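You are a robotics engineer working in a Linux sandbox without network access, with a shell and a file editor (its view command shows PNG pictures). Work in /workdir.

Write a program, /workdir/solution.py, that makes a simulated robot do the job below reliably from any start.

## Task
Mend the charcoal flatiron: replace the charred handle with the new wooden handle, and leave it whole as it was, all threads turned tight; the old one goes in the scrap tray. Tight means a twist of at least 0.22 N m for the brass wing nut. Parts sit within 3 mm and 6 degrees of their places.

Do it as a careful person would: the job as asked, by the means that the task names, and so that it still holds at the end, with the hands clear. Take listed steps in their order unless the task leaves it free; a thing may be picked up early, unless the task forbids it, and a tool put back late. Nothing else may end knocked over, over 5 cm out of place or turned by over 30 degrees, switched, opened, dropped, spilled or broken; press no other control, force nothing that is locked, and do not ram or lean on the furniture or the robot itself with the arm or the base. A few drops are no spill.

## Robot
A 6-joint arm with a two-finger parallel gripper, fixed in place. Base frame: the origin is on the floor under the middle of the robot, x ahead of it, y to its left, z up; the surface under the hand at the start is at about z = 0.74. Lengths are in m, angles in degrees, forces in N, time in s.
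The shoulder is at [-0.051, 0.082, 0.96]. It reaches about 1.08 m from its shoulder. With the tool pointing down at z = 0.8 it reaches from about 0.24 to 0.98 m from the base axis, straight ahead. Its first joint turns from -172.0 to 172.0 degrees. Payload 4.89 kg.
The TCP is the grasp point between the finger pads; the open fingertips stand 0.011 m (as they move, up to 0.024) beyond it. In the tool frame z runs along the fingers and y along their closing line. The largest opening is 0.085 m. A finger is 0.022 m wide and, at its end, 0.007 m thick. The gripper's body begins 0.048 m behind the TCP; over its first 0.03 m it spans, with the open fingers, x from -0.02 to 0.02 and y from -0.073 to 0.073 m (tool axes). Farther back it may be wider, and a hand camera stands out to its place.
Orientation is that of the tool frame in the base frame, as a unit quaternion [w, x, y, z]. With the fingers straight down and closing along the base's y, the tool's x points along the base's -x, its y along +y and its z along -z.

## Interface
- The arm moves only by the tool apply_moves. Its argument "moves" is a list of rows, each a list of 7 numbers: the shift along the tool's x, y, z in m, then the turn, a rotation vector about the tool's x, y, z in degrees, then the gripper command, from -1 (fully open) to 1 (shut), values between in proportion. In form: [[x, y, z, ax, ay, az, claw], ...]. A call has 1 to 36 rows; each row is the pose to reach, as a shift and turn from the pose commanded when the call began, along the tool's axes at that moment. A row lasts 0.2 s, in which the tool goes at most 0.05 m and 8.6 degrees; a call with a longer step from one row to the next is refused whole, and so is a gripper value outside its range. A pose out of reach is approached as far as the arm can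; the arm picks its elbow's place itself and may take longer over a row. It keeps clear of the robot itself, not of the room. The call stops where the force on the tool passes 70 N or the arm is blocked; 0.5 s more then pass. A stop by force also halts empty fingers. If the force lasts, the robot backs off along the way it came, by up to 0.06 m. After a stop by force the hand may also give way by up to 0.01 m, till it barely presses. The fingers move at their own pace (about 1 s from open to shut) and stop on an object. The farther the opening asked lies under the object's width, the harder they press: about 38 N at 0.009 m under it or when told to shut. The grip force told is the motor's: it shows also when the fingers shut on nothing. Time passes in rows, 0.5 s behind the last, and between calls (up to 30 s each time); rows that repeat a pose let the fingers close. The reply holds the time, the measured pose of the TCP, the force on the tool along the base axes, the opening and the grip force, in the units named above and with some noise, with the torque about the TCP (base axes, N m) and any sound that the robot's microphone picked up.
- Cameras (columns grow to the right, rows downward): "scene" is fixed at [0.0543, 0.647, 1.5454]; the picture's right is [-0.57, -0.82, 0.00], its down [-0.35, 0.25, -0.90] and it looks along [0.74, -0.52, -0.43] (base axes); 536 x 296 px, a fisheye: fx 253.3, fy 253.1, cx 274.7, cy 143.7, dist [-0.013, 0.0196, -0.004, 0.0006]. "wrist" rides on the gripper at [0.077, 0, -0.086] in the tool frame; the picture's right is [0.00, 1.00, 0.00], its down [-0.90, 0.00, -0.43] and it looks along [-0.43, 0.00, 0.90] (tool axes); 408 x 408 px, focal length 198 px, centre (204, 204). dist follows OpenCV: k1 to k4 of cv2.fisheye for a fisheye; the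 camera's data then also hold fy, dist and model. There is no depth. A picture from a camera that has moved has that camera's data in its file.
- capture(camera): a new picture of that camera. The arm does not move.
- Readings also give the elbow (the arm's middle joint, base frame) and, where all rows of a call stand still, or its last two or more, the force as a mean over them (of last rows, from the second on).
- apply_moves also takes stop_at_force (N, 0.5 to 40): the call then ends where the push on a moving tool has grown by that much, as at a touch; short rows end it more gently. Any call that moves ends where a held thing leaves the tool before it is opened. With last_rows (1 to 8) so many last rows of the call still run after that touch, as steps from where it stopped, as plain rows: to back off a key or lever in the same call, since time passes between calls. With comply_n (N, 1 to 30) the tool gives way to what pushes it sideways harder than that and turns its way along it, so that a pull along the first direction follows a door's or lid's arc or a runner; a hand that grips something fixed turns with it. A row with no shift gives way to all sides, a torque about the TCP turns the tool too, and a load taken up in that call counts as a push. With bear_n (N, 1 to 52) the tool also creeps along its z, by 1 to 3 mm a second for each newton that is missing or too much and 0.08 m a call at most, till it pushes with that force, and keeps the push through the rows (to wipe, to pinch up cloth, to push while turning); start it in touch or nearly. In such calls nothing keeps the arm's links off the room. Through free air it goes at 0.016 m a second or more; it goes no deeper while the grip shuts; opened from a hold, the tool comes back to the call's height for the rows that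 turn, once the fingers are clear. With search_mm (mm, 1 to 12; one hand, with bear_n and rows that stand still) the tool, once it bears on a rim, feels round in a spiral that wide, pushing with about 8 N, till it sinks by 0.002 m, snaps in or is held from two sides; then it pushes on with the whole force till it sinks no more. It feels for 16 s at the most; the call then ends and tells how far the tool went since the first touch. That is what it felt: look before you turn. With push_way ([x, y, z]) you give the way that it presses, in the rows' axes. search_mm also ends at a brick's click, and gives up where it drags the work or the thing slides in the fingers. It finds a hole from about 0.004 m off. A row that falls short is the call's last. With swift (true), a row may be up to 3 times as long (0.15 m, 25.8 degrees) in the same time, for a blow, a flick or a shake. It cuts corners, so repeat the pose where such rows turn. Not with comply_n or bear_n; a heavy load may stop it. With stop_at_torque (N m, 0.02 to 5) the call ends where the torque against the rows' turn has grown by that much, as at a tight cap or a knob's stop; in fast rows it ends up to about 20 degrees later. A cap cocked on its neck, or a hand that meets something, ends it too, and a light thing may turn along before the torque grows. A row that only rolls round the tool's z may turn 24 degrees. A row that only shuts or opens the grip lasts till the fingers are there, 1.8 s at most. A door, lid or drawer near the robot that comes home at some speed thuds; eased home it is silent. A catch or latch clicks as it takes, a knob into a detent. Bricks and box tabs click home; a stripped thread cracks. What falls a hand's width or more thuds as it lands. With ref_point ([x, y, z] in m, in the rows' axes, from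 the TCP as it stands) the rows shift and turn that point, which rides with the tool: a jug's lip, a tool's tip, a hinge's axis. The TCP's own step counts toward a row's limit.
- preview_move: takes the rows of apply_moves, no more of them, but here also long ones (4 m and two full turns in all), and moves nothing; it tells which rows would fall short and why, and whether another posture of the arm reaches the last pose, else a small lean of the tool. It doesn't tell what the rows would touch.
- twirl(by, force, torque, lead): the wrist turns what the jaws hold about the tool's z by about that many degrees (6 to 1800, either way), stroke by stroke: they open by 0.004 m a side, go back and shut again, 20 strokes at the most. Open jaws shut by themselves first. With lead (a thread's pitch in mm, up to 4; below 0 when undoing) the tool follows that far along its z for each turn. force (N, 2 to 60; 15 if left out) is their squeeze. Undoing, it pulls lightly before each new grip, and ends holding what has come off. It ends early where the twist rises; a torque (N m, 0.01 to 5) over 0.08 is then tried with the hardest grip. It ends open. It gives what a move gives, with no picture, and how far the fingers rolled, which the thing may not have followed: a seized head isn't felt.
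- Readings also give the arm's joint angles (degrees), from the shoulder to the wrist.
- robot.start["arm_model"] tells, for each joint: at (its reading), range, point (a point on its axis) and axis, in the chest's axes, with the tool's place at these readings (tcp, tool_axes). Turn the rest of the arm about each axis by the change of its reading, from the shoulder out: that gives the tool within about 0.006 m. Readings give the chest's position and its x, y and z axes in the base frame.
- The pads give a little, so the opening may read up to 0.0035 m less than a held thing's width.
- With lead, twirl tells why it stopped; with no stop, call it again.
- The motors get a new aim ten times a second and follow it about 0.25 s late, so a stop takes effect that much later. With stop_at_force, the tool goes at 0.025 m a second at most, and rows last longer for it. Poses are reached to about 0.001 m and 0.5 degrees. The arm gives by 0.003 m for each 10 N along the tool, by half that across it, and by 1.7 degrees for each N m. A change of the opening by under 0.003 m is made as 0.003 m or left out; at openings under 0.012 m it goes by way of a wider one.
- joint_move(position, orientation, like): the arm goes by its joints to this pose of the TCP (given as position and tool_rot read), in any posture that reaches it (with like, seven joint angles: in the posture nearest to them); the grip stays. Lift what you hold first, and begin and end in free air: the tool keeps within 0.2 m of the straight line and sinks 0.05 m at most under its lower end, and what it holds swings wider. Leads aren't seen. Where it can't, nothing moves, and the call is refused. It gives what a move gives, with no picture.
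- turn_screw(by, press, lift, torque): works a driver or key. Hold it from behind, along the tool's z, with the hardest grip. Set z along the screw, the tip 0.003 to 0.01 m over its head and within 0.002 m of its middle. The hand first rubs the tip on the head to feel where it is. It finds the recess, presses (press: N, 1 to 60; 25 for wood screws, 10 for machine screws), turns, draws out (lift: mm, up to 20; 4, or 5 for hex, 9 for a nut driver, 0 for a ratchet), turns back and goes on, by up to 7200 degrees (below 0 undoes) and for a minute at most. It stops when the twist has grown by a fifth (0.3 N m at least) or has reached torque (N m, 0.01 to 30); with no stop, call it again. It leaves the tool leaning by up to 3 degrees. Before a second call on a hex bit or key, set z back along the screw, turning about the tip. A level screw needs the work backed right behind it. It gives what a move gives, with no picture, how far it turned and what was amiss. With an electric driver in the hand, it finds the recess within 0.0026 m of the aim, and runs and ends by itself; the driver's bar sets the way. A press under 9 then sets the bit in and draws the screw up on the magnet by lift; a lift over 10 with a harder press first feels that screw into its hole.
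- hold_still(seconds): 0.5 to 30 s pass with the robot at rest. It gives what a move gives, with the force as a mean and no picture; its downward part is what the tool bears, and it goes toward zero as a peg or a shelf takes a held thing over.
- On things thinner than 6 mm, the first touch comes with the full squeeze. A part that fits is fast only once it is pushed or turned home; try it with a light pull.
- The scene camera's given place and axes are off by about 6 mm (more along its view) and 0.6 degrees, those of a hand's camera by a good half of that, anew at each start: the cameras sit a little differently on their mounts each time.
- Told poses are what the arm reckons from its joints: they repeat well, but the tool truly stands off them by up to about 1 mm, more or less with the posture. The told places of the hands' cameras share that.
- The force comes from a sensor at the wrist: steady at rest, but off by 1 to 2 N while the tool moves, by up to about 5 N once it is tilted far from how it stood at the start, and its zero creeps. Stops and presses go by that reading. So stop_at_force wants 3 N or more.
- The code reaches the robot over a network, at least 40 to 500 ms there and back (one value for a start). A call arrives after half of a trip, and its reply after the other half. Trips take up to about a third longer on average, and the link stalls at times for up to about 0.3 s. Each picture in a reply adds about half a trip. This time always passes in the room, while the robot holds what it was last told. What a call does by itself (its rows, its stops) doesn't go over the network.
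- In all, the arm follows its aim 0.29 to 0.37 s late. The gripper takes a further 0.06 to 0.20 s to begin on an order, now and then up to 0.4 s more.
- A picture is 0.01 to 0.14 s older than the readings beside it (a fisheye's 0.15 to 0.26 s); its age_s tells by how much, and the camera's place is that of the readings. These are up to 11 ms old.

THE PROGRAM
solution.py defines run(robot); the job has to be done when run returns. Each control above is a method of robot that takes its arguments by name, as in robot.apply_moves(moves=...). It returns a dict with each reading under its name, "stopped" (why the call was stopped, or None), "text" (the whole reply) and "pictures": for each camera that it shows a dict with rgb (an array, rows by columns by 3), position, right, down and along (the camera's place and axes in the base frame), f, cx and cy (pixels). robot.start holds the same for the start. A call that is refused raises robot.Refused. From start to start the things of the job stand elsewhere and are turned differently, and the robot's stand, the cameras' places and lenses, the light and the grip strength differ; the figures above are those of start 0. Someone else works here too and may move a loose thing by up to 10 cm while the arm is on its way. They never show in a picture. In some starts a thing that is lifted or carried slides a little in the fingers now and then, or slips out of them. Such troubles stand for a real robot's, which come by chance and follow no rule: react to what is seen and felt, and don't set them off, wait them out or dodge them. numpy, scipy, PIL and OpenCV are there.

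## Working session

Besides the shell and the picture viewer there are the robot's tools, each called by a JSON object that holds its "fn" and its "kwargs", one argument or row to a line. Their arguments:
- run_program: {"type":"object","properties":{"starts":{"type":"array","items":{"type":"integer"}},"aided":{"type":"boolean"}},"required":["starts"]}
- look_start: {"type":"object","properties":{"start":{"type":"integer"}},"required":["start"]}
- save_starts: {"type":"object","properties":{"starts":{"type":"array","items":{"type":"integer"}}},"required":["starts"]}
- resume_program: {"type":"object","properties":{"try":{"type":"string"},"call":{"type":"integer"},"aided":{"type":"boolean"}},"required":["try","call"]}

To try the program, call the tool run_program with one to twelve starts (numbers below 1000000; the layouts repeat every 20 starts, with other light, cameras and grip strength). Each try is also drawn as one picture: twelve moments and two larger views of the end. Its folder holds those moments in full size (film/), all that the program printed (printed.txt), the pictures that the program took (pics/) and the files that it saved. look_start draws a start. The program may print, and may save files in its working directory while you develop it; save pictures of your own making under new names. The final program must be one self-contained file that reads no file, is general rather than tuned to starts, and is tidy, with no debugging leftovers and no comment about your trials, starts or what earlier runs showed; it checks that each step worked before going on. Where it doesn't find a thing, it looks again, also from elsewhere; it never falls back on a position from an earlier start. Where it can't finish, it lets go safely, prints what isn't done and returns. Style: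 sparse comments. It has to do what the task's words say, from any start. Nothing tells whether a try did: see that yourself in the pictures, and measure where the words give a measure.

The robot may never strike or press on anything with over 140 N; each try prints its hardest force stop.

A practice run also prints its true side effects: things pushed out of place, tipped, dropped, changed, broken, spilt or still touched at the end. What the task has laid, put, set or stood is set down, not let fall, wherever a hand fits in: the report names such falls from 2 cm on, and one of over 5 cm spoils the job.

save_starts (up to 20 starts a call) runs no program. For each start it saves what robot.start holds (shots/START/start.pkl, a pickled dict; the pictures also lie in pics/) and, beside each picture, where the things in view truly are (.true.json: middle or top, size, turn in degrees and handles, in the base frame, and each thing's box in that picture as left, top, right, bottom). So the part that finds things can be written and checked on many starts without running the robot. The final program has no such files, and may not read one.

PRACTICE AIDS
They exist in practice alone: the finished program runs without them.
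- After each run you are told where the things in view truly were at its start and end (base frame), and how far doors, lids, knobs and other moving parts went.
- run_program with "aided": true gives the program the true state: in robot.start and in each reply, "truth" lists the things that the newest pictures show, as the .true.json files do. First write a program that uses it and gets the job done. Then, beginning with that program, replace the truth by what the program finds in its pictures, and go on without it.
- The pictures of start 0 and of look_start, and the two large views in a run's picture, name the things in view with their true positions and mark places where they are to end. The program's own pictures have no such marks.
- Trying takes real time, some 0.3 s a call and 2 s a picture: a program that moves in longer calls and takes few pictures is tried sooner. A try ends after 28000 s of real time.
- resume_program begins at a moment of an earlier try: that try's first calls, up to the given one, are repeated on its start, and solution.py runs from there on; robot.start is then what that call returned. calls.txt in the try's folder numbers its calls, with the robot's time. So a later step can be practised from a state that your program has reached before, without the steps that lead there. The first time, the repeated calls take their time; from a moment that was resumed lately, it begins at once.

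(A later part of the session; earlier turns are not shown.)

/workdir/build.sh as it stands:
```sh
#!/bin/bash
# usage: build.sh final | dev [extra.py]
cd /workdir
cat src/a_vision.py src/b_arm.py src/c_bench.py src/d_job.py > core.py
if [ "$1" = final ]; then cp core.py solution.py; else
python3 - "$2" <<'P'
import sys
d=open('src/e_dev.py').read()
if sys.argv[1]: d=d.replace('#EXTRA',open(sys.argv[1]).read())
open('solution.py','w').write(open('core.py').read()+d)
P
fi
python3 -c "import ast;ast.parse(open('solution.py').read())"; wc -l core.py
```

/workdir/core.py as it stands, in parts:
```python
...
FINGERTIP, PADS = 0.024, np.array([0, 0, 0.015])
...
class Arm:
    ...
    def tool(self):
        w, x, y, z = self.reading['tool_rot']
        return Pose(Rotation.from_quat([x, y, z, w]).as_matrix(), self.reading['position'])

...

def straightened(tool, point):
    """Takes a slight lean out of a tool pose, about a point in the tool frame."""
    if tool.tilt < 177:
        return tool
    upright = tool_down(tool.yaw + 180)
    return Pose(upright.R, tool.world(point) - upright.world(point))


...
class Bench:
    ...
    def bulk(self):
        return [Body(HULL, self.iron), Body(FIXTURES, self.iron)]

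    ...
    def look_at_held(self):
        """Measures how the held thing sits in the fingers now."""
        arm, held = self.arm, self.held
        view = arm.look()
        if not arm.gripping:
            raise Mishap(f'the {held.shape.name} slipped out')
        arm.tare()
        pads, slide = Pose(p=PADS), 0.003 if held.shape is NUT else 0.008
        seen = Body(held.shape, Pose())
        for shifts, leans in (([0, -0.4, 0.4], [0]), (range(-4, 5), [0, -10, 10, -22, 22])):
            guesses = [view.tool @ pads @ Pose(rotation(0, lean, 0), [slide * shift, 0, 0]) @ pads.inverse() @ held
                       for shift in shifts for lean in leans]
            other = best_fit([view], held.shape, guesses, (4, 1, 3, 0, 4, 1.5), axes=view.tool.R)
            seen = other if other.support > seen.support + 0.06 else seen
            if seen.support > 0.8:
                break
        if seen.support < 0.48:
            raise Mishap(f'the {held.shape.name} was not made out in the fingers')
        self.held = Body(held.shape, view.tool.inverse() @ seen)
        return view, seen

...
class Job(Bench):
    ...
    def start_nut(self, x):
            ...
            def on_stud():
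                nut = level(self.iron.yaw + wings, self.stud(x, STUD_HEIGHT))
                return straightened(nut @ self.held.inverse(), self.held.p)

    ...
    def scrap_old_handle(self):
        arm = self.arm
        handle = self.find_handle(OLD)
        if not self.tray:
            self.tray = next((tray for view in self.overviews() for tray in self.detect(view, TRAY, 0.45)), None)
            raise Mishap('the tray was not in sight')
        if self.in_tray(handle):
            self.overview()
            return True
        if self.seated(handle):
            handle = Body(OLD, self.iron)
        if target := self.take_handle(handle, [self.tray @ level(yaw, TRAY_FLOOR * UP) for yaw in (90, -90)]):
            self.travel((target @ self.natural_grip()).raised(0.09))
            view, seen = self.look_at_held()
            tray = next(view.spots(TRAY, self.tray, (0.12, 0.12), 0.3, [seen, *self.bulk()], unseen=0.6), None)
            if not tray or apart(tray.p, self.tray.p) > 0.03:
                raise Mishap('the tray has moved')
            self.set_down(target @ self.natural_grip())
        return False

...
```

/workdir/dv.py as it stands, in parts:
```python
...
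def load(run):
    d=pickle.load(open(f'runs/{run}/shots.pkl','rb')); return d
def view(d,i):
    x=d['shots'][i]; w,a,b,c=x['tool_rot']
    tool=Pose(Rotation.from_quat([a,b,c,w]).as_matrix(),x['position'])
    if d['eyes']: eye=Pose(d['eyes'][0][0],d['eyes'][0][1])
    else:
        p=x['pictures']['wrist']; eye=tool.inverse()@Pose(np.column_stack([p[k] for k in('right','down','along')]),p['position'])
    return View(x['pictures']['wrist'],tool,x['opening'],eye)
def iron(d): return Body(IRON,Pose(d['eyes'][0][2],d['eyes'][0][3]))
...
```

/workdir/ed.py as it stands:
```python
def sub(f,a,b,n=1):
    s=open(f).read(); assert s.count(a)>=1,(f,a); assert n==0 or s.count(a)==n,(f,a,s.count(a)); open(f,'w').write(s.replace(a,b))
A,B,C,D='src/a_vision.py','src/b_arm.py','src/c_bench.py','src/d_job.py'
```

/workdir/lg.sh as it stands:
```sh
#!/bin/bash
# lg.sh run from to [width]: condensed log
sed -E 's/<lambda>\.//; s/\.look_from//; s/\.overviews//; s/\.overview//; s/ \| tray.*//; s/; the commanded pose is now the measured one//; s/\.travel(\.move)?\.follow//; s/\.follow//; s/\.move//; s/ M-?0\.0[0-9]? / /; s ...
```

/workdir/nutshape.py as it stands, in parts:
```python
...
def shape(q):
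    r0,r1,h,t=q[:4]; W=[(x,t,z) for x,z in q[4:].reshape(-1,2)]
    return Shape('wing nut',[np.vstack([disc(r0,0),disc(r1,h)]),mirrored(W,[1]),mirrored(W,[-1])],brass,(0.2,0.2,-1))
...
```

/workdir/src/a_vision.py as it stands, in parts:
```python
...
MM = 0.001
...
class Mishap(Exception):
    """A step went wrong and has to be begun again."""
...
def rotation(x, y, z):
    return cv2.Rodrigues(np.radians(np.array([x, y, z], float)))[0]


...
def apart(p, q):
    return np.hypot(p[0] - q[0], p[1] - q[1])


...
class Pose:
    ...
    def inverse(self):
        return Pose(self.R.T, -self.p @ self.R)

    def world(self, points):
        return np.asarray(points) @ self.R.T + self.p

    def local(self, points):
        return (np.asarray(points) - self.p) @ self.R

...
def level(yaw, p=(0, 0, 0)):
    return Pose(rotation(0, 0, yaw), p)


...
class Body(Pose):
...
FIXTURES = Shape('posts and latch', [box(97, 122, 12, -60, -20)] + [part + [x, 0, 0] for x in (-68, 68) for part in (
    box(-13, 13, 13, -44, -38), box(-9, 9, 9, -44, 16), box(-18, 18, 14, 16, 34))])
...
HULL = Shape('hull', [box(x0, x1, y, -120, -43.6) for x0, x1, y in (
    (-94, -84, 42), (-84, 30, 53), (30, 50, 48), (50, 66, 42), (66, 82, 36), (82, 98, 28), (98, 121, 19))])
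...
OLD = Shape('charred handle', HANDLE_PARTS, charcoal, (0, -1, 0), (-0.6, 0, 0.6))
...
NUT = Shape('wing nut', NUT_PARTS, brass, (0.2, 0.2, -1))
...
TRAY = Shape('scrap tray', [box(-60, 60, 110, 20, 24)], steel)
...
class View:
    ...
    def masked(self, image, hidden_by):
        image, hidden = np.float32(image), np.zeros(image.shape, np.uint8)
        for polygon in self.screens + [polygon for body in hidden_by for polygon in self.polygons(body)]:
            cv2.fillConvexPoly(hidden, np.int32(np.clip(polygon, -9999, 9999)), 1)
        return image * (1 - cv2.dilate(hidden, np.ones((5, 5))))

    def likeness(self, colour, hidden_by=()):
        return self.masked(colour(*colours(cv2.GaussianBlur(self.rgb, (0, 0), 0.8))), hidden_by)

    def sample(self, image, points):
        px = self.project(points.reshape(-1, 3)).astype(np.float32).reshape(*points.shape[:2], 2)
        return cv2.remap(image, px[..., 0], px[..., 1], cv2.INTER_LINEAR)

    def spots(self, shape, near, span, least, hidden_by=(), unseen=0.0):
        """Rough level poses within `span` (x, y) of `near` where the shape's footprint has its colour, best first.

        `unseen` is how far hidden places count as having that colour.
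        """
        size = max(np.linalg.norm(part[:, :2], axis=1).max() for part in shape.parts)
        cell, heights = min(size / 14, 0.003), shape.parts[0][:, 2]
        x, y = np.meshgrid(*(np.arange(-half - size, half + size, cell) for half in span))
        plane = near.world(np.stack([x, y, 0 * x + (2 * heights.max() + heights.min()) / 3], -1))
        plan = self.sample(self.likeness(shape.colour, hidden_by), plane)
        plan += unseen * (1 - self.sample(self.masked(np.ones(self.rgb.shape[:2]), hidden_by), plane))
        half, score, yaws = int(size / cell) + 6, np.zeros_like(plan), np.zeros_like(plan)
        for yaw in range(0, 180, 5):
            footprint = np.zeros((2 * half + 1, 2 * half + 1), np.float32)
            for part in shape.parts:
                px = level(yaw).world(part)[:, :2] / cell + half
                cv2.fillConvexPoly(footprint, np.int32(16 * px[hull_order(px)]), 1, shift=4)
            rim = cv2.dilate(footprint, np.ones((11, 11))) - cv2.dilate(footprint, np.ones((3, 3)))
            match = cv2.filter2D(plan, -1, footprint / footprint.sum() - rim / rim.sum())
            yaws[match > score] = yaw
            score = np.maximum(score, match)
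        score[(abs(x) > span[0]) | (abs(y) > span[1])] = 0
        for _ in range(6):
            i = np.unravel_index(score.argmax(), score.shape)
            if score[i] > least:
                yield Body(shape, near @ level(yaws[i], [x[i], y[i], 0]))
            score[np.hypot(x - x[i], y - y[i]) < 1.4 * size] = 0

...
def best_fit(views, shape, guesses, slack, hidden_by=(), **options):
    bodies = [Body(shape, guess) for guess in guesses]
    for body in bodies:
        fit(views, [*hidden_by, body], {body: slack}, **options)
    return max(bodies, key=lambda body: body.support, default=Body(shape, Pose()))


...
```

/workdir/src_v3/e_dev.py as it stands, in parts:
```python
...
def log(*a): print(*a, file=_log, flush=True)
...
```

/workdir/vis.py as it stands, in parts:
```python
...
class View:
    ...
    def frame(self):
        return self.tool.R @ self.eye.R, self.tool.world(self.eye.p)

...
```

```bash
cd /workdir; ./lg.sh 027_start105 152 162 150; cat > t_v.py <<'E'
from dv import *
d=load('027_start105'); I=iron(d); hid=[Body(HULL,I),Body(FIXTURES,I)]
for i in (19,25,31):
  v=view(d,i); g=v.tool@Pose(rotation(0,180,0),[0,0,.0284])
  held=best_fit([v],OLD,[g],(4,1,3,0,4,1.5),axes=v.tool.R)
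  for p in ([.5578,.7514,.7516],[.5575,.7518,.7516],[.555,.750,.752]):
    tray=Body(TRAY,level(-179.8,p))
    print(i,p,[(np.round(tray.local(s.p)[:2]*1000).tolist(),round(s.yaw)) for s in v.spots(TRAY,tray,(.12,.12),.3,[held,*hid],unseen=.6)])
E
python3 t_v.py
```

```text
152:#141 t358 take_handle.take p[311.6 754.9 943.4] y0.6 l14.9 j65 F[0.4 0.1 -0.2] o47.3 g0
153:#142 t362 take_handle.take p[323.5 754.8 900. ] y0.6 l14.9 j64 F[0.8 0. 0.5] o47.3 g0
154:#143 t364 take.jaws p[323.4 754.8 899.5] y0.2 l14.9 j64 F[0.4 0.3 0.5] o28.1 g34
155:#144 t366 take.lift p[323.2 754.9 929.9] y0.2 l14.9 j64 F[0.5 0.6 -0.9] o28.1 g34
156:#145 t367 scrap_old_handle p[323.5 754.8 970. ] y0.2 l14.9 j64 F[0.4 0. -1.6] o28.1 g34
157:#146 t370 scrap_old_handle p[558.7 748. 873.1] y90.3 l15.1 j-44 F[0.5 0.1 -1. ] o28.1 g34
158:#148 SHOT 19 scrap_old_handle.look_at_held.look
159: fit charred handle p[559. 751.7 844.1] y-89.8 t0.1 s0.92
160: held [4.1 -0.5 29.1] [178.4 0.2 -23.5]
161:!!!! MISHAP scrap_old_handle the tray has moved
162:#149 t374 withdraw.lift p[558.1 748.6 903.4] y90.3 l15.1 j-44 F[0.5 -0.1 -1.3] o28.1 g34
19 [0.5578, 0.7514, 0.7516] [([7.0, 31.0], -180)]
19 [0.5575, 0.7518, 0.7516] [([4.0, 31.0], -180)]
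19 [0.555, 0.75, 0.752] [([4.0, -11.0], -180)]
25 [0.5578, 0.7514, 0.7516] [([4.0, 31.0], -180)]
25 [0.5575, 0.7518, 0.7516] [([4.0, 31.0], -180)]
25 [0.555, 0.75, 0.752] [([1.0, -11.0], -180)]
31 [0.5578, 0.7514, 0.7516] [([7.0, 31.0], -180)]
31 [0.5575, 0.7518, 0.7516] [([4.0, 31.0], -180)]
31 [0.555, 0.75, 0.752] [([4.0, -11.0], -180)]
```

```bash
cd /workdir; ./lg.sh 027_start99 140 148 150 | grep -v SHOT; echo; ./lg.sh 027_start99 250 350 130 | grep -v "survey\|look_at p\|look_at_stud\|withdraw\|SHOT.*look_at\.look"
```

```text
141:#132 t334 examine_handle.look_at p[366.9 688.7 963.1] y60.6 l25.0 j-5 F[1. 0.2 -0.4] o85.2 g0
143: fit charred handle p[377.2 702.2 872.5] y-179.8 t16.1 s0.74
144:#135 t340 take_handle.take p[393.8 705.4 948.2] y-179.7 l14.9 j-130 F[0. 0.3 0.1] o47.3 g0
146: fit charred handle p[378.6 701.4 872.3] y-179.9 t16.1 s0.36
147:!!!! MISHAP scrap_old_handle the charred handle has moved
148:#138 t343 withdraw.jaws p[393.8 705.3 948.2] y-179.8 l14.9 j-130 F[-0.1 0.4 0.2] o47.3 g0

251: fit wing nut p[444.7 705.3 886.9] y-48.0 t0.0 s0.11
261: fit wing nut p[225.6 595.5 751.6] y179.4 t0.0 s0.41
262:#233 t513 free_nut.take p[209.5 611.9 837.5] y139.3 l5.0 j-77 F[0.4 -0.1 -1.1] o84.8 g0
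263:#234 t519 free_nut.take p[225.7 594.8 827.8] y0.2 l0.2 j62 F[0.3 0.9 -0.1] o55.9 g0
264:#235 t522 free_nut.take p[226.1 595.4 777.5] y0.2 l0.2 j62 F[0.7 0.8 0.1] o55.9 g0
265:#236 t524 fit_nut.take.jaws p[226.1 595.4 777.4] y0.2 l0.2 j62 F[0.8 0.7 -0. ] o0.0 g29
266:!!!! MISHAP fit_nut the fingers missed the wing nut
276: fit wing nut p[444.8 705.3 886. ] y-45.4 t0.0 s0.13
287: fit wing nut p[280.6 593.4 751.6] y176.2 t0.0 s0.72
288:#256 t561 take_nut.take p[281. 593.1 830.1] y86.5 l0.3 j-29 F[0.9 0. -0.4] o47.3 g0
289:#258 SHOT 45 fit_nut.take_nut.take.look
290: fit wing nut p[280.5 593.5 751.6] y177.4 t0.0 s0.75
291:#259 t564 take_nut.take p[281.1 593.6 824.9] y87.6 l0.3 j-30 F[0.8 0.4 -0.2] o47.3 g0
292:#260 t567 take_nut.take p[280.8 593.2 779.6] y87.6 l0.3 j-30 F[0.8 -0.4 0.8] o47.3 g0
293:#261 t569 take.jaws p[280.8 593.2 779.7] y87.6 l0.3 j-30 F[0.8 -0.3 0.9] o35.5 g30
294:#262 t571 take.lift p[280.7 592.9 814.8] y87.6 l0.3 j-30 F[1.1 -0.2 -1.2] o35.5 g30
295:#263 t574 fit_nut.start_nut p[444.5 705.6 974.5] y118.7 l0.3 j-67 F[1. -0.8 -0.8] o35.5 g30
296:#264 t575 fit_nut.start_nut p[444.2 705.5 934.6] y118.7 l0.3 j-67 F[0.7 0.2 0. ] o35.5 g30
297:#266 SHOT 46 fit_nut.start_nut.look_at_held.look
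298: fit wing nut p[444.1 705.6 906.8] y-150.5 t1.9 s0.78
299: fit wing nut p[443.7 706.4 906.3] y-150.2 t5.8 s0.84
300: held [-1.1 -0.1 28.4] [125.4 123. 6.2]
302:#267 t578 fit_nut.start_nut p[444.3 707.4 928.1] y117.5 l5.7 j-64 F[0.7 0. -0.4] o35.5 g30
303:#268 t580 start_nut.touch p[444.1 707. 922.8] y117.5 l5.7 j-64 F[0.4 0. 0.8] o35.5 g30 stopped in row 10: force
304:#269 t582 touch.bear p[444.1 707. 922.8] y117.5 l5.7 j-64 F[0.4 -0.2 2.5] o35.5 g29
305:#270 t584 touch.bear p[444. 707. 922.7] y117.5 l5.7 j-64 F[-0. -0.7 6.2] o35.5 g30
306:#271 t589 fit_nut.start_nut p[446.1 703.9 922.5] y-32.5 l6.0 j82 F[-2. -3.6 6.4] o35.5 g29
307:#272 t590 start_nut.bear p[446. 704.1 922.5] y-32.5 l6.0 j82 F[-1.6 -4.1 4.6] o35.5 g30
308:#273 t592 start_nut.bear p[446. 704.2 922.5] y-32.5 l5.9 j82 F[-1.2 -4. 1.1] o35.5 g30
309:#274 t593 start_nut.bear p[446.1 704. 922.7] y-32.5 l6.0 j82 F[-1.5 -2.2 -0.8] o35.5 g30
310:#275 t595 start_nut.bear p[446.4 705.5 925.9] y-32.4 l6.0 j82 F[0.6 0.3 -0.8] o35.5 g30
311:#276 t596 start_nut.bear p[446.5 705.5 927. ] y-32.4 l6.0 j82 F[0.4 0. -1.1] o35.5 g29
312:#277 t598 fit_nut.start_nut p[446.4 705.6 967.5] y-32.4 l6.0 j82 F[0.8 -0.1 -1.3] o35.5 g29
313:#278 t601 fit_nut.start_nut p[445.3 706. 971.3] y46.4 l5.8 j5 F[1.4 -0.4 -1.1] o35.5 g30
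314:#279 t604 fit_nut.start_nut p[443.2 707.2 975.2] y117.6 l5.9 j-64 F[0.3 -0.3 -0.3] o35.5 g29
315:#280 t605 fit_nut.start_nut p[443.3 707.3 934.6] y117.5 l5.9 j-64 F[1.2 -0.5 -0.4] o35.5 g29
316:#282 SHOT 47 fit_nut.start_nut.look_at_held.look
317: fit wing nut p[444.3 705.3 906.7] y-152.6 t0.6 s0.66
318: fit wing nut p[444.1 705.7 906.1] y-152.6 t0.4 s0.68
319: held [-0.8 0.1 28.2] [124.4 124.6 5.8]
321:#283 t607 fit_nut.start_nut p[444.4 707.6 927.6] y118.4 l5.4 j-65 F[0.7 0.1 -0.3] o35.5 g29
322:#284 t610 start_nut.touch p[444.2 707.4 922.8] y118.4 l5.4 j-65 F[1.2 0.4 0.7] o35.5 g29 stopped in row 10: force
323:#285 t612 touch.bear p[444.1 707.4 922.8] y118.5 l5.4 j-65 F[0.8 -0. 3.5] o35.5 g30
324:#286 t616 fit_nut.start_nut p[446.1 704.2 922.7] y-31.3 l5.6 j81 F[-2.3 -2. 4.4] o35.5 g30
325:#287 t618 start_nut.bear p[446.1 704.2 922.7] y-31.3 l5.6 j81 F[-1.7 -2. 1. ] o35.5 g29
326:#288 t620 start_nut.bear p[446.1 704.3 923. ] y-31.3 l5.6 j81 F[-1.5 -1.8 -0.6] o35.5 g30
327:#289 t621 start_nut.bear p[446.9 704.7 925.3] y-31.2 l5.5 j81 F[0.5 0.7 -0.9] o35.5 g30
328:#290 t623 start_nut.bear p[447. 704.6 927.2] y-31.2 l5.5 j81 F[0.6 0.5 -0.6] o35.5 g29
329:#291 t624 start_nut.bear p[446.9 704.6 928.7] y-31.2 l5.5 j81 F[0.7 0.6 -0.5] o35.5 g29
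330:#292 t626 fit_nut.start_nut p[447.1 704.8 968.1] y-31.2 l5.5 j81 F[0.6 0.2 -0.9] o35.5 g29
331:#293 t628 fit_nut.start_nut p[445.6 706.5 972.2] y47.8 l5.3 j4 F[1.2 0.2 -0.7] o35.5 g29
332:#294 t631 fit_nut.start_nut p[444.4 707.2 974.3] y118.7 l5.3 j-65 F[0.6 -0.2 -0.5] o35.5 g29
333:#295 t632 fit_nut.start_nut p[444.8 707.4 934.3] y118.7 l5.3 j-65 F[1.1 -0.1 0.2] o35.5 g30
334:#297 SHOT 48 fit_nut.start_nut.look_at_held.look
335: fit wing nut p[445.4 705.7 906.2] y-152.3 t0.0 s0.67
336: fit wing nut p[445.5 705.4 908.1] y-152.2 t8.0 s0.74
337: held [-0.4 0.3 26.4] [119.3 121.1 14.1]
339:#298 t635 fit_nut.start_nut p[442.7 710.7 926.2] y119.7 l13.2 j-63 F[0.5 0.1 -0.3] o35.5 g30
340:#299 t637 start_nut.touch p[442.7 710.2 922.8] y119.6 l13.2 j-63 F[0.6 -0.4 0.6] o35.5 g30 stopped in row 7: force
341:#300 t639 touch.bear p[442.6 710.3 922.7] y119.5 l13.3 j-63 F[0.6 -3.6 3.8] o35.5 g30
342:#301 t644 fit_nut.start_nut p[448.6 702.9 922.5] y-30.2 l13.5 j78 F[-2.9 -0. 4.1] o35.5 g30
343:#302 t645 start_nut.bear p[448.6 702.8 922.6] y-30.4 l13.5 j78 F[-2.7 0.6 0.5] o35.5 g30
344:#303 t647 start_nut.bear p[448.6 702.8 922.7] y-30.4 l13.5 j78 F[-2.4 0.8 -1.4] o35.5 g30
345:#304 t649 start_nut.bear p[450.2 702.3 925.5] y-30.3 l13.2 j77 F[0.4 0.7 -1.4] o35.5 g30
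346:#305 t650 start_nut.bear p[449.9 702.4 927.1] y-30.3 l13.2 j78 F[1.1 0.5 -1. ] o35.5 g29
347:#306 t652 start_nut.bear p[449.8 702.4 928.7] y-30.3 l13.2 j78 F[0.8 0.1 -0.8] o35.5 g30
348:!!!! MISHAP fit_nut the thread does not catch
```

```bash
cd /workdir; cat > t_catch.py <<'E'
import re,glob
rows=[]
for f in sorted(glob.glob('runs/01[5-9]*/log.txt')+glob.glob('runs/02*/log.txt')):
    L=open(f).read().split('\n')
    for k,l in enumerate(L):
        if re.search(r'start_nut\.look_at_held\.look',l):
            fits=[];j=k+1
            while 'fit wing' in L[j]: fits.append(re.search(r't([\d.]+) s([\d.]+)',L[j]).groups()); j+=1
            held=L[j].strip()[:40]
            lean=None;ok=None;true=re.findall(r'TRUE.* t([\d.]+)',L[k+1])
            for m in L[j+1:j+30]:
                if 'start_nut.touch' in m and lean is None: lean=float(re.search(r' l([\d.]+)',m).group(1))
                if '.stroke' in m: ok=True;break
                if 'look_at_held' in m or 'MISHAP' in m: ok=False;break
            rows.append((f[5:-8],lean,ok,fits,held,true))
print(len(rows),'straight',sum(1 for r in rows if r[1] is not None and r[1]<1),'caught',sum(1 for r in rows if r[1] is not None and r[1]<1 and r[2]))
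for r in rows:
    if not r[2] or r[1]>1: print(*r)
E
python3 t_catch.py
```

```text
80 straight 76 caught 76
023_start79 2.8 True [('3.0', '0.91')] held [-0.4 -0.1 29.5] [-125.6  125.8   - ['0']
027_start99 5.7 False [('1.9', '0.78'), ('5.8', '0.84')] held [-1.1 -0.1 28.4] [125.4 123.    6.2 []
027_start99 5.4 False [('0.6', '0.66'), ('0.4', '0.68')] held [-0.8  0.1 28.2] [124.4 124.6   5.8 []
027_start99 13.2 False [('0.0', '0.67'), ('8.0', '0.74')] held [-0.4  0.3 26.4] [119.3 121.1  14.1 []
```

```bash
cd /workdir; ./lg.sh 027_start104 238 300 130 | grep -v "survey\|look_at p\|look_at_stud\|withdraw\|SHOT" | head -30; echo; ./lg.sh 027_start98 148 196 130 | grep -v "survey\|look_at p\|SHOT" | head -40;  echo; ./lg.sh 027_start106 152 232 130 | grep -v "look_at p\|withdraw"|cut -c1-100
```

```text
238: fit wing nut p[494.6 655.5 886.7] y-179.6 t0.0 s0.12
249: fit wing nut p[299.1 545.2 751.7] y60.2 t0.0 s0.75
250:#225 t491 take_nut.take p[298.6 545.3 830.5] y150.1 l0.1 j-97 F[0.1 0.8 -0.4] o46.9 g0
252: fit wing nut p[299.2 544.9 751.7] y59.3 t0.0 s0.73
253:#228 t493 take_nut.take p[299.7 544.4 825.1] y149.3 l0.1 j-96 F[0.5 0. -0.3] o46.9 g0
254:#229 t496 take_nut.take p[298.6 544.5 780.2] y149.3 l0.1 j-96 F[0.4 0.2 -0.2] o46.9 g0
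255:#230 t498 take.jaws p[298.6 544.4 780.2] y149.3 l0.1 j-96 F[0.4 0. -0.1] o26.0 g0
256:!!!! MISHAP fit_nut the fingers missed the wing nut
267: fit wing nut p[494.3 655.3 886.3] y-47.5 t0.0 s0.11
279: fit wing nut p[362.4 549.5 751.8] y50.5 t0.0 s0.75
280:#252 t535 free_nut.take p[363.3 555.2 878.5] y125.8 l5.0 j-79 F[0.4 -0.2 -0.5] o84.7 g0
281:#253 t539 free_nut.take p[362.7 549.7 827.5] y44.7 l0.1 j4 F[0.2 0.2 0.2] o56.1 g0
282:#254 t543 free_nut.take p[362.7 550.1 778. ] y44.8 l0.0 j4 F[-0.1 0.6 0.4] o56.1 g0
283:#255 t545 fit_nut.take.jaws p[362.6 550.1 778.1] y44.8 l0.0 j4 F[0.1 0.6 0.3] o15.6 g33
284:#256 t547 fit_nut.take.lift p[362.2 549.6 813. ] y44.8 l0.0 j4 F[0.5 0.4 -0.7] o15.6 g33
285:#257 t550 fit_nut.put_aside.set_down p[179.2 546.1 812.9] y44.8 l0.0 j19 F[0.3 0. -0.2] o15.2 g33
286:#258 t552 fit_nut.put_aside.set_down p[179.4 546.2 807.9] y44.8 l0.0 j19 F[0.2 0. 0.1] o15.2 g33
287:#259 t555 fit_nut.take_nut.set_down.touch p[179.6 546.4 777.9] y44.8 l0.0 j19 F[-0.1 0. 2.2] o15.2 g33
288:#260 t556 fit_nut.take_nut.set_down.touch p[179.6 546.4 777.9] y44.8 l0.0 j19 F[0.1 0.2 0.6] o15.2 g33 stopped in row 2: force
289:#261 t558 fit_nut.take_nut.free_nut.touch.bear p[179.6 546.4 777.9] y44.8 l0.0 j19 F[0. -0.3 2.6] o15.2 g33
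290:#262 t559 fit_nut.take_nut.free_nut.touch.bear p[179.6 546.4 777.9] y44.8 l0.0 j19 F[-0.5 -1.5 7.5] o15.2 g33
291:#263 t560 fit_nut.take_nut.set_down.let_go p[179.6 546.4 777.9] y44.8 l0.0 j19 F[0. -0.9 4.9] o15.2 g33
292:#264 t562 fit_nut.take_nut.free_nut.let_go.jaws p[179.6 546.4 777.9] y44.8 l0.0 j19 F[0.2 0.2 0. ] o47.3 g0
293:#265 t564 fit_nut.take_nut.set_down.let_go p[179.5 546.4 835.9] y44.8 l0.1 j19 F[0.3 0.2 -0.4] o47.3 g0

148: fit charred handle p[478.2 705.3 871.1] y179.8 t0.0 s0.94
149:#139 t325 take_handle.take p[453.2 705.3 940.3] y-0.3 l25.1 j55 F[-0.4 1. -0.7] o47.3 g0
150:#140 t328 take_handle.take p[472.2 705.4 899.9] y-0.2 l25.1 j54 F[-0.9 1.2 -0.6] o47.3 g0
151:#141 t330 take.jaws p[472.1 705.3 900.1] y-0.2 l25.1 j54 F[-0.9 0.9 -0.4] o28.1 g32
152:#142 t332 take.lift p[472.3 705.4 926.4] y-0.4 l25.2 j54 F[-1. 1. -1.2] o0.0 g22 stopped in row 7: the held thing left the too
153:!!!! MISHAP scrap_old_handle stopped in row 7: the held thing left the tool
154:#143 t334 withdraw.jaws p[472.3 705.4 926.3] y-0.3 l25.1 j54 F[-1. 0.8 -1.4] o47.3 g0
155:#144 t336 withdraw p[451.1 705.8 971.5] y-0.3 l25.1 j55 F[-0.3 0.6 -1.7] o47.3 g0
160: fit charred handle p[777.3 674.3 749.8] y-91.0 t12.8 s0.57
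161: fit charred handle p[727.3 805.6 744.1] y-2.0 t12.3 s0.27
162: fit charred handle p[477.7 705.6 869.3] y179.8 t2.5 s0.96
163: fit charred handle p[469.5 712.1 853.9] y177.0 t7.1 s0.58
168: fit charred handle p[477.5 704.3 871.7] y179.7 t3.2 s0.91
169:#154 t358 take_handle.take p[458.1 695. 955.1] y134.9 l4.0 j-83 F[0. 0.8 -0.4] o47.3 g0
170:#155 t361 take_handle.take p[444.8 705.2 943.1] y-180.0 l29.8 j-125 F[-0.7 1.6 -0.8] M-0.12 o47.3 g0
172: fit charred handle p[477.8 705.1 871. ] y179.7 t0.0 s0.91
173:#158 t363 take_handle.take p[448. 704.9 937.7] y-180.0 l29.8 j-125 F[-0.6 0.9 -0.7] o47.3 g0
174:#159 t366 take_handle.take p[469.7 705.2 899.8] y-180.0 l29.8 j-126 F[-0.7 1.1 -0.9] o47.3 g0
175:#160 t368 take.jaws p[469.6 705.3 899.9] y-180.0 l29.8 j-126 F[-0.8 1.4 -0.9] M-0.1 o28.1 g32
176:#161 t370 take.lift p[470.5 705.1 929. ] y-180.0 l29.8 j-126 F[-0.6 1.5 -1.5] M-0.13 o28.1 g32
177:!!!! MISHAP scrap_old_handle there is no clear way for the hand
178:#162 t374 withdraw.lift p[470.3 705.3 959.1] y-180.0 l29.8 j-126 F[-0.4 1. -1.9] M-0.1 o28.1 g31
180: fit charred handle p[478.7 705.5 930. ] y179.8 t0.9 s0.85
181: held [-7. -0.3 29.2] [-3.000e-01 1.511e+02 1.000e-01]
182:#165 t377 put_aside.set_down p[470.4 705.1 978.9] y-179.8 l29.7 j-126 F[-0.8 1.4 -1.8] M-0.13 o28.1 g32
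183:#166 t379 put_aside.set_down p[307. 567.1 932.7] y148.4 l29.6 j-82 F[-0.1 1.3 0.1] M-0.11 o28.1 g31
184:#167 t382 put_aside.set_down p[275.2 702.4 815.3] y120.1 l29.0 j-47 F[0. 1.2 1.1] o28.1 g32
185:#168 t384 put_aside.set_down p[274.5 703.1 809.7] y120.2 l28.9 j-47 F[0. 1. 1.1] o28.1 g32
186:#169 t387 set_down.touch p[274.9 702.9 781.9] y120.2 l29.1 j-47 F[-0.3 0.7 2.6] o28.1 g32 stopped in row 13: force
187:#170 t388 withdraw.touch.bear p[274.9 702.9 781.8] y120.2 l29.2 j-47 F[-0. 0.8 4.3] o28.1 g32
188:#171 t389 set_down.let_go p[274.9 702.9 781.8] y120.2 l29.1 j-47 F[0.4 0.2 4.9] o28.1 g32
189:#172 t391 withdraw.let_go.jaws p[274.9 703. 781.1] y120.3 l28.9 j-47 F[0.3 0.9 2.2] o46.8 g0
190:#173 t392 set_down.let_go p[260.7 727.6 833.7] y120.3 l28.7 j-45 F[-0.4 0.7 1.2] o46.8 g0
191:#174 t394 withdraw.jaws p[260.7 727.5 833.6] y120.3 l28.9 j-45 F[-0.2 0.6 1.2] o46.8 g0
192:#175 t396 withdraw p[248.4 749. 877. ] y120.3 l28.7 j-44 F[0.2 1.2 1.7] M-0.11 o46.8 g0

152:#144 t386 take.lift p[646.2 375.9 928.3] y-90.1 l0.2 j112 F[0.7 -0.5 -0.9] o27.9 g32
153:#145 t387 scrap_old_handle p[646.5 376.1 968.6] y-90.1 l0.2 j112 F[1.1 0.2 -0.9] o27.9 g32
154:#146 t390 scrap_old_handle p[648.2 525.1 941.5] y-31.9 l0.1 j64 F[0.6 -0.7 0.1] o0.0 g24 stopped
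155:!!!! MISHAP scrap_old_handle stopped in row 9: the held thing left the tool
158:#149 t398 find_handle.survey p[614.9 376.3 1039.5] y0.2 l0.3 j22 F[0.1 -0.4 0. ] o84.8 g0
162:#152 t404 scrap_old_handle.find_handle p[616.2 176.2 1039.7] y0.1 l0.1 j4 F[0.4 0.2 0.3] o84.8 g
163:#154 SHOT 20 scrap_old_handle.find_handle.look
164:#155 t408 scrap_old_handle.find_handle p[756.3 227.4 1039.7] y0.1 l0.3 j7 F[0.3 -0.3 0.5] o84.8 
165:#157 SHOT 21 scrap_old_handle.find_handle.look
166:#158 t413 scrap_old_handle.find_handle p[727.5 506.1 1039.5] y0.1 l0.2 j28 F[0.6 -0.7 -0.2] o84.
167:#160 SHOT 22 scrap_old_handle.find_handle.look
168: fit charred handle p[646.8 479.9 755. ] y-3.2 t9.4 s0.44
170:#163 SHOT 23 scrap_old_handle.find_handle.examine_handle.look_at.look
173:#167 SHOT 24 scrap_old_handle.find_handle.examine_handle.look_at.look
174: fit charred handle p[646.4 474.4 757.3] y-4.0 t30.2 s0.48
175:#168 t433 scrap_old_handle.find_handle p[657.5 556. 873.9] y80.0 l0.2 j-47 F[0.7 0. 0.3] o84.8 g
176:#169 t436 scrap_old_handle.find_handle p[615.2 576.5 1040.9] y0.5 l0.3 j36 F[0.8 -0.3 -0.4] o84.
177:#171 SHOT 25 scrap_old_handle.find_handle.look
178: fit charred handle p[647. 478.1 753.3] y-3.1 t1.8 s0.47
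179:#172 t441 scrap_old_handle.find_handle p[475.2 476.1 1040.3] y-0.0 l0.2 j37 F[0.4 -0.6 0.3] o84.
180:#174 SHOT 26 scrap_old_handle.find_handle.look
181: fit charred handle p[647.7 478.8 752.7] y-1.9 t3.4 s0.50
182:#175 t446 scrap_old_handle.find_handle p[475.8 226.5 1040.3] y-0.1 l0.3 j12 F[0.4 0.2 -0.2] o84.
183:#177 SHOT 27 scrap_old_handle.find_handle.look
184:!!!! MISHAP scrap_old_handle the charred handle is not in sight
186:#179 t452 find_handle.survey p[615.7 377. 1039.3] y-0.1 l0.1 j23 F[0.3 0.2 0.2] o84.8 g0
190:#182 t458 scrap_old_handle.find_handle p[616.5 177.3 1040.3] y-0.0 l0.2 j4 F[0.5 0.3 -0.2] o84.8
191:#184 SHOT 29 scrap_old_handle.find_handle.look
192:#185 t463 scrap_old_handle.find_handle p[755.7 227.6 1039. ] y0.5 l0.2 j7 F[0.1 -0.5 -0.1] o84.8
193:#187 SHOT 30 scrap_old_handle.find_handle.look
194:#188 t468 scrap_old_handle.find_handle p[726.9 506. 1038.8] y-0.1 l0.2 j28 F[0.4 -0.5 0.4] o84.8
195:#190 SHOT 31 scrap_old_handle.find_handle.look
196: fit charred handle p[646.6 479.4 754.9] y-3.3 t10.6 s0.47
198:#193 SHOT 32 scrap_old_handle.find_handle.examine_handle.look_at.look
200:#196 SHOT 33 scrap_old_handle.find_handle.examine_handle.look_at.look
201: fit charred handle p[646.4 473.9 758.2] y-4.1 t34.0 s0.77
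202:#197 t487 free_handle.push_clear p[543.5 507.2 829.2] y-94.0 l11.9 j133 F[0.5 -0.2 -0.4] o0.0 g2
203:#198 t491 free_handle.push_clear p[542.4 497.3 780.3] y-93.9 l11.9 j132 F[0.7 0.1 0.4] o0.0 g26
204:#199 t495 free_handle.push_clear p[610.3 492. 780.2] y-93.9 l11.9 j129 F[0. 0. -0.1] o0.0 g26
205:#200 t498 free_handle.push_clear p[678.4 487.4 780.5] y-93.9 l11.9 j126 F[0.1 -0.2 -0.1] o0.0 g2
206:#201 t500 free_handle.push_clear p[678.5 498. 829.2] y-93.9 l11.9 j126 F[0. -0.5 -0.9] o0.0 g26
207:#202 t502 find_handle.survey p[679.2 497.8 929. ] y-93.9 l11.8 j126 F[0.6 0.1 -1. ] o0.0 g25
208:#203 t506 find_handle.survey p[616.1 376.9 1040.3] y0.1 l0.0 j22 F[0.8 0. -0.2] o85.3 g0
212: fit charred handle p[646.4 473.9 758.2] y-4.1 t34.0 s0.00
213: fit charred handle p[781.6 471.9 745.4] y-5.8 t5.7 s0.89
214: fit charred handle p[675.8 443.4 862.4] y-2.4 t12.5 s0.25
215: fit charred handle p[694.3 445.8 835.7] y-2.4 t3.3 s0.30
217:#208 SHOT 35 scrap_old_handle.find_handle.examine_handle.look_at.look
221:#213 SHOT 36 scrap_old_handle.find_handle.examine_handle.look_at.look
222: fit charred handle p[771.4 470.6 751.6] y-7.5 t0.2 s0.93
223:#214 t524 take_handle.take p[774.8 455.1 861.6] y45.0 l24.8 j-22 F[1. -0.9 -0.1] o85.3 g0
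224:#215 t528 take_handle.take p[773.3 462.8 843.9] y112.3 l11.9 j-92 F[0.8 -0.5 1.1] o47.3 g0
225:#216 t531 take_handle.take p[771.3 470.4 828. ] y172.5 l0.1 j-148 F[0.8 -0.5 0.2] o47.3 g0
226:#218 SHOT 37 scrap_old_handle.take_handle.take.look
227: fit charred handle p[770.6 470.6 751.3] y-7.5 t0.2 s0.86
228:#219 t534 take_handle.take p[770.3 470.6 822.3] y172.4 l0.1 j-148 F[0.5 -0.3 0.7] o47.3 g0
229:#220 t538 take_handle.take p[770.5 470.3 777.3] y172.4 l0.1 j-148 F[0.7 -0.4 0.5] o47.3 g0
230:#221 t540 take.jaws p[770.5 470.3 777.6] y172.4 l0.1 j-148 F[0.5 -0.2 0.5] o27.9 g32
231:#222 t542 take.lift p[770.2 470.4 807.2] y172.4 l0.1 j-148 F[0.4 -0.2 -1.2] o27.9 g31
232:#223 t543 scrap_old_handle p[770.3 470.3 887.2] y172.4 l0.1 j-148 F[1. -0.8 -0.6] o27.9 g32
```

```bash
cd /workdir; cat > p4.py <<'E'
from ed import *
sub(A,'''    def spots(self, shape, near, span, least, hidden_by=(), unseen=0.0):
        """Rough level poses within `span` (x, y) of `near` where the shape's footprint has its colour, best first.

        `unseen` is how far hidden places count as having that colour.
        """
''','''    def share(self, colour, points, hidden_by):
        """How many of the points that are in sight have this colour, from 0 to 1."""
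        in_sight = self.sample(self.masked(np.ones(self.rgb.shape[:2]), hidden_by), points)
        return self.sample(self.likeness(colour, hidden_by), points).sum() / max(in_sight.sum(), 1)

    def spots(self, shape, near, span, least, hidden_by=()):
        """Rough level poses within `span` (x, y) of `near` where the shape's footprint has its colour, best first."""
''')
sub(A,'''        plan += unseen * (1 - self.sample(self.masked(np.ones(self.rgb.shape[:2]), hidden_by), plane))
''','')
sub(D,'''            tray = next(view.spots(TRAY, self.tray, (0.12, 0.12), 0.3, [seen, *self.bulk()], unseen=0.6), None)
            if not tray or apart(tray.p, self.tray.p) > 0.03:
                raise Mishap('the tray has moved')
''','''            floor = MM * np.array([[(x, y, 4) for x in range(-40, 41, 5)] for y in range(-90, 91, 5)])
            if view.share(steel, self.tray.world(floor), [seen]) < 0.5:
                raise Mishap('the tray is not under the hand')
''')
sub(C,'''def straightened(tool, point):
    """Takes a slight lean out of a tool pose, about a point in the tool frame."""
    if tool.tilt < 177:
''','''def straightened(tool, point, slight=3):
    """Takes a slight lean out of a tool pose, about a point in the tool frame."""
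    if tool.tilt < 180 - slight:
''')
sub(D,"return straightened(nut @ self.held.inverse(), self.held.p)","return straightened(nut @ self.held.inverse(), self.held.p, slight=20)")
sub(C,'''        pads, slide = Pose(p=PADS), 0.003 if held.shape is NUT else 0.008
        seen = Body(held.shape, Pose())
''','''        slide, good = (0.003, 0.65) if held.shape is NUT else (0.008, 0.8)
        pads, seen = Pose(p=PADS), Body(held.shape, Pose())
''')
sub(C,"            if seen.support > 0.8:\n                break","            if seen.support > good:\n                break")
E
python3 p4.py; ./build.sh dev
```

```text
1423 core.py
```

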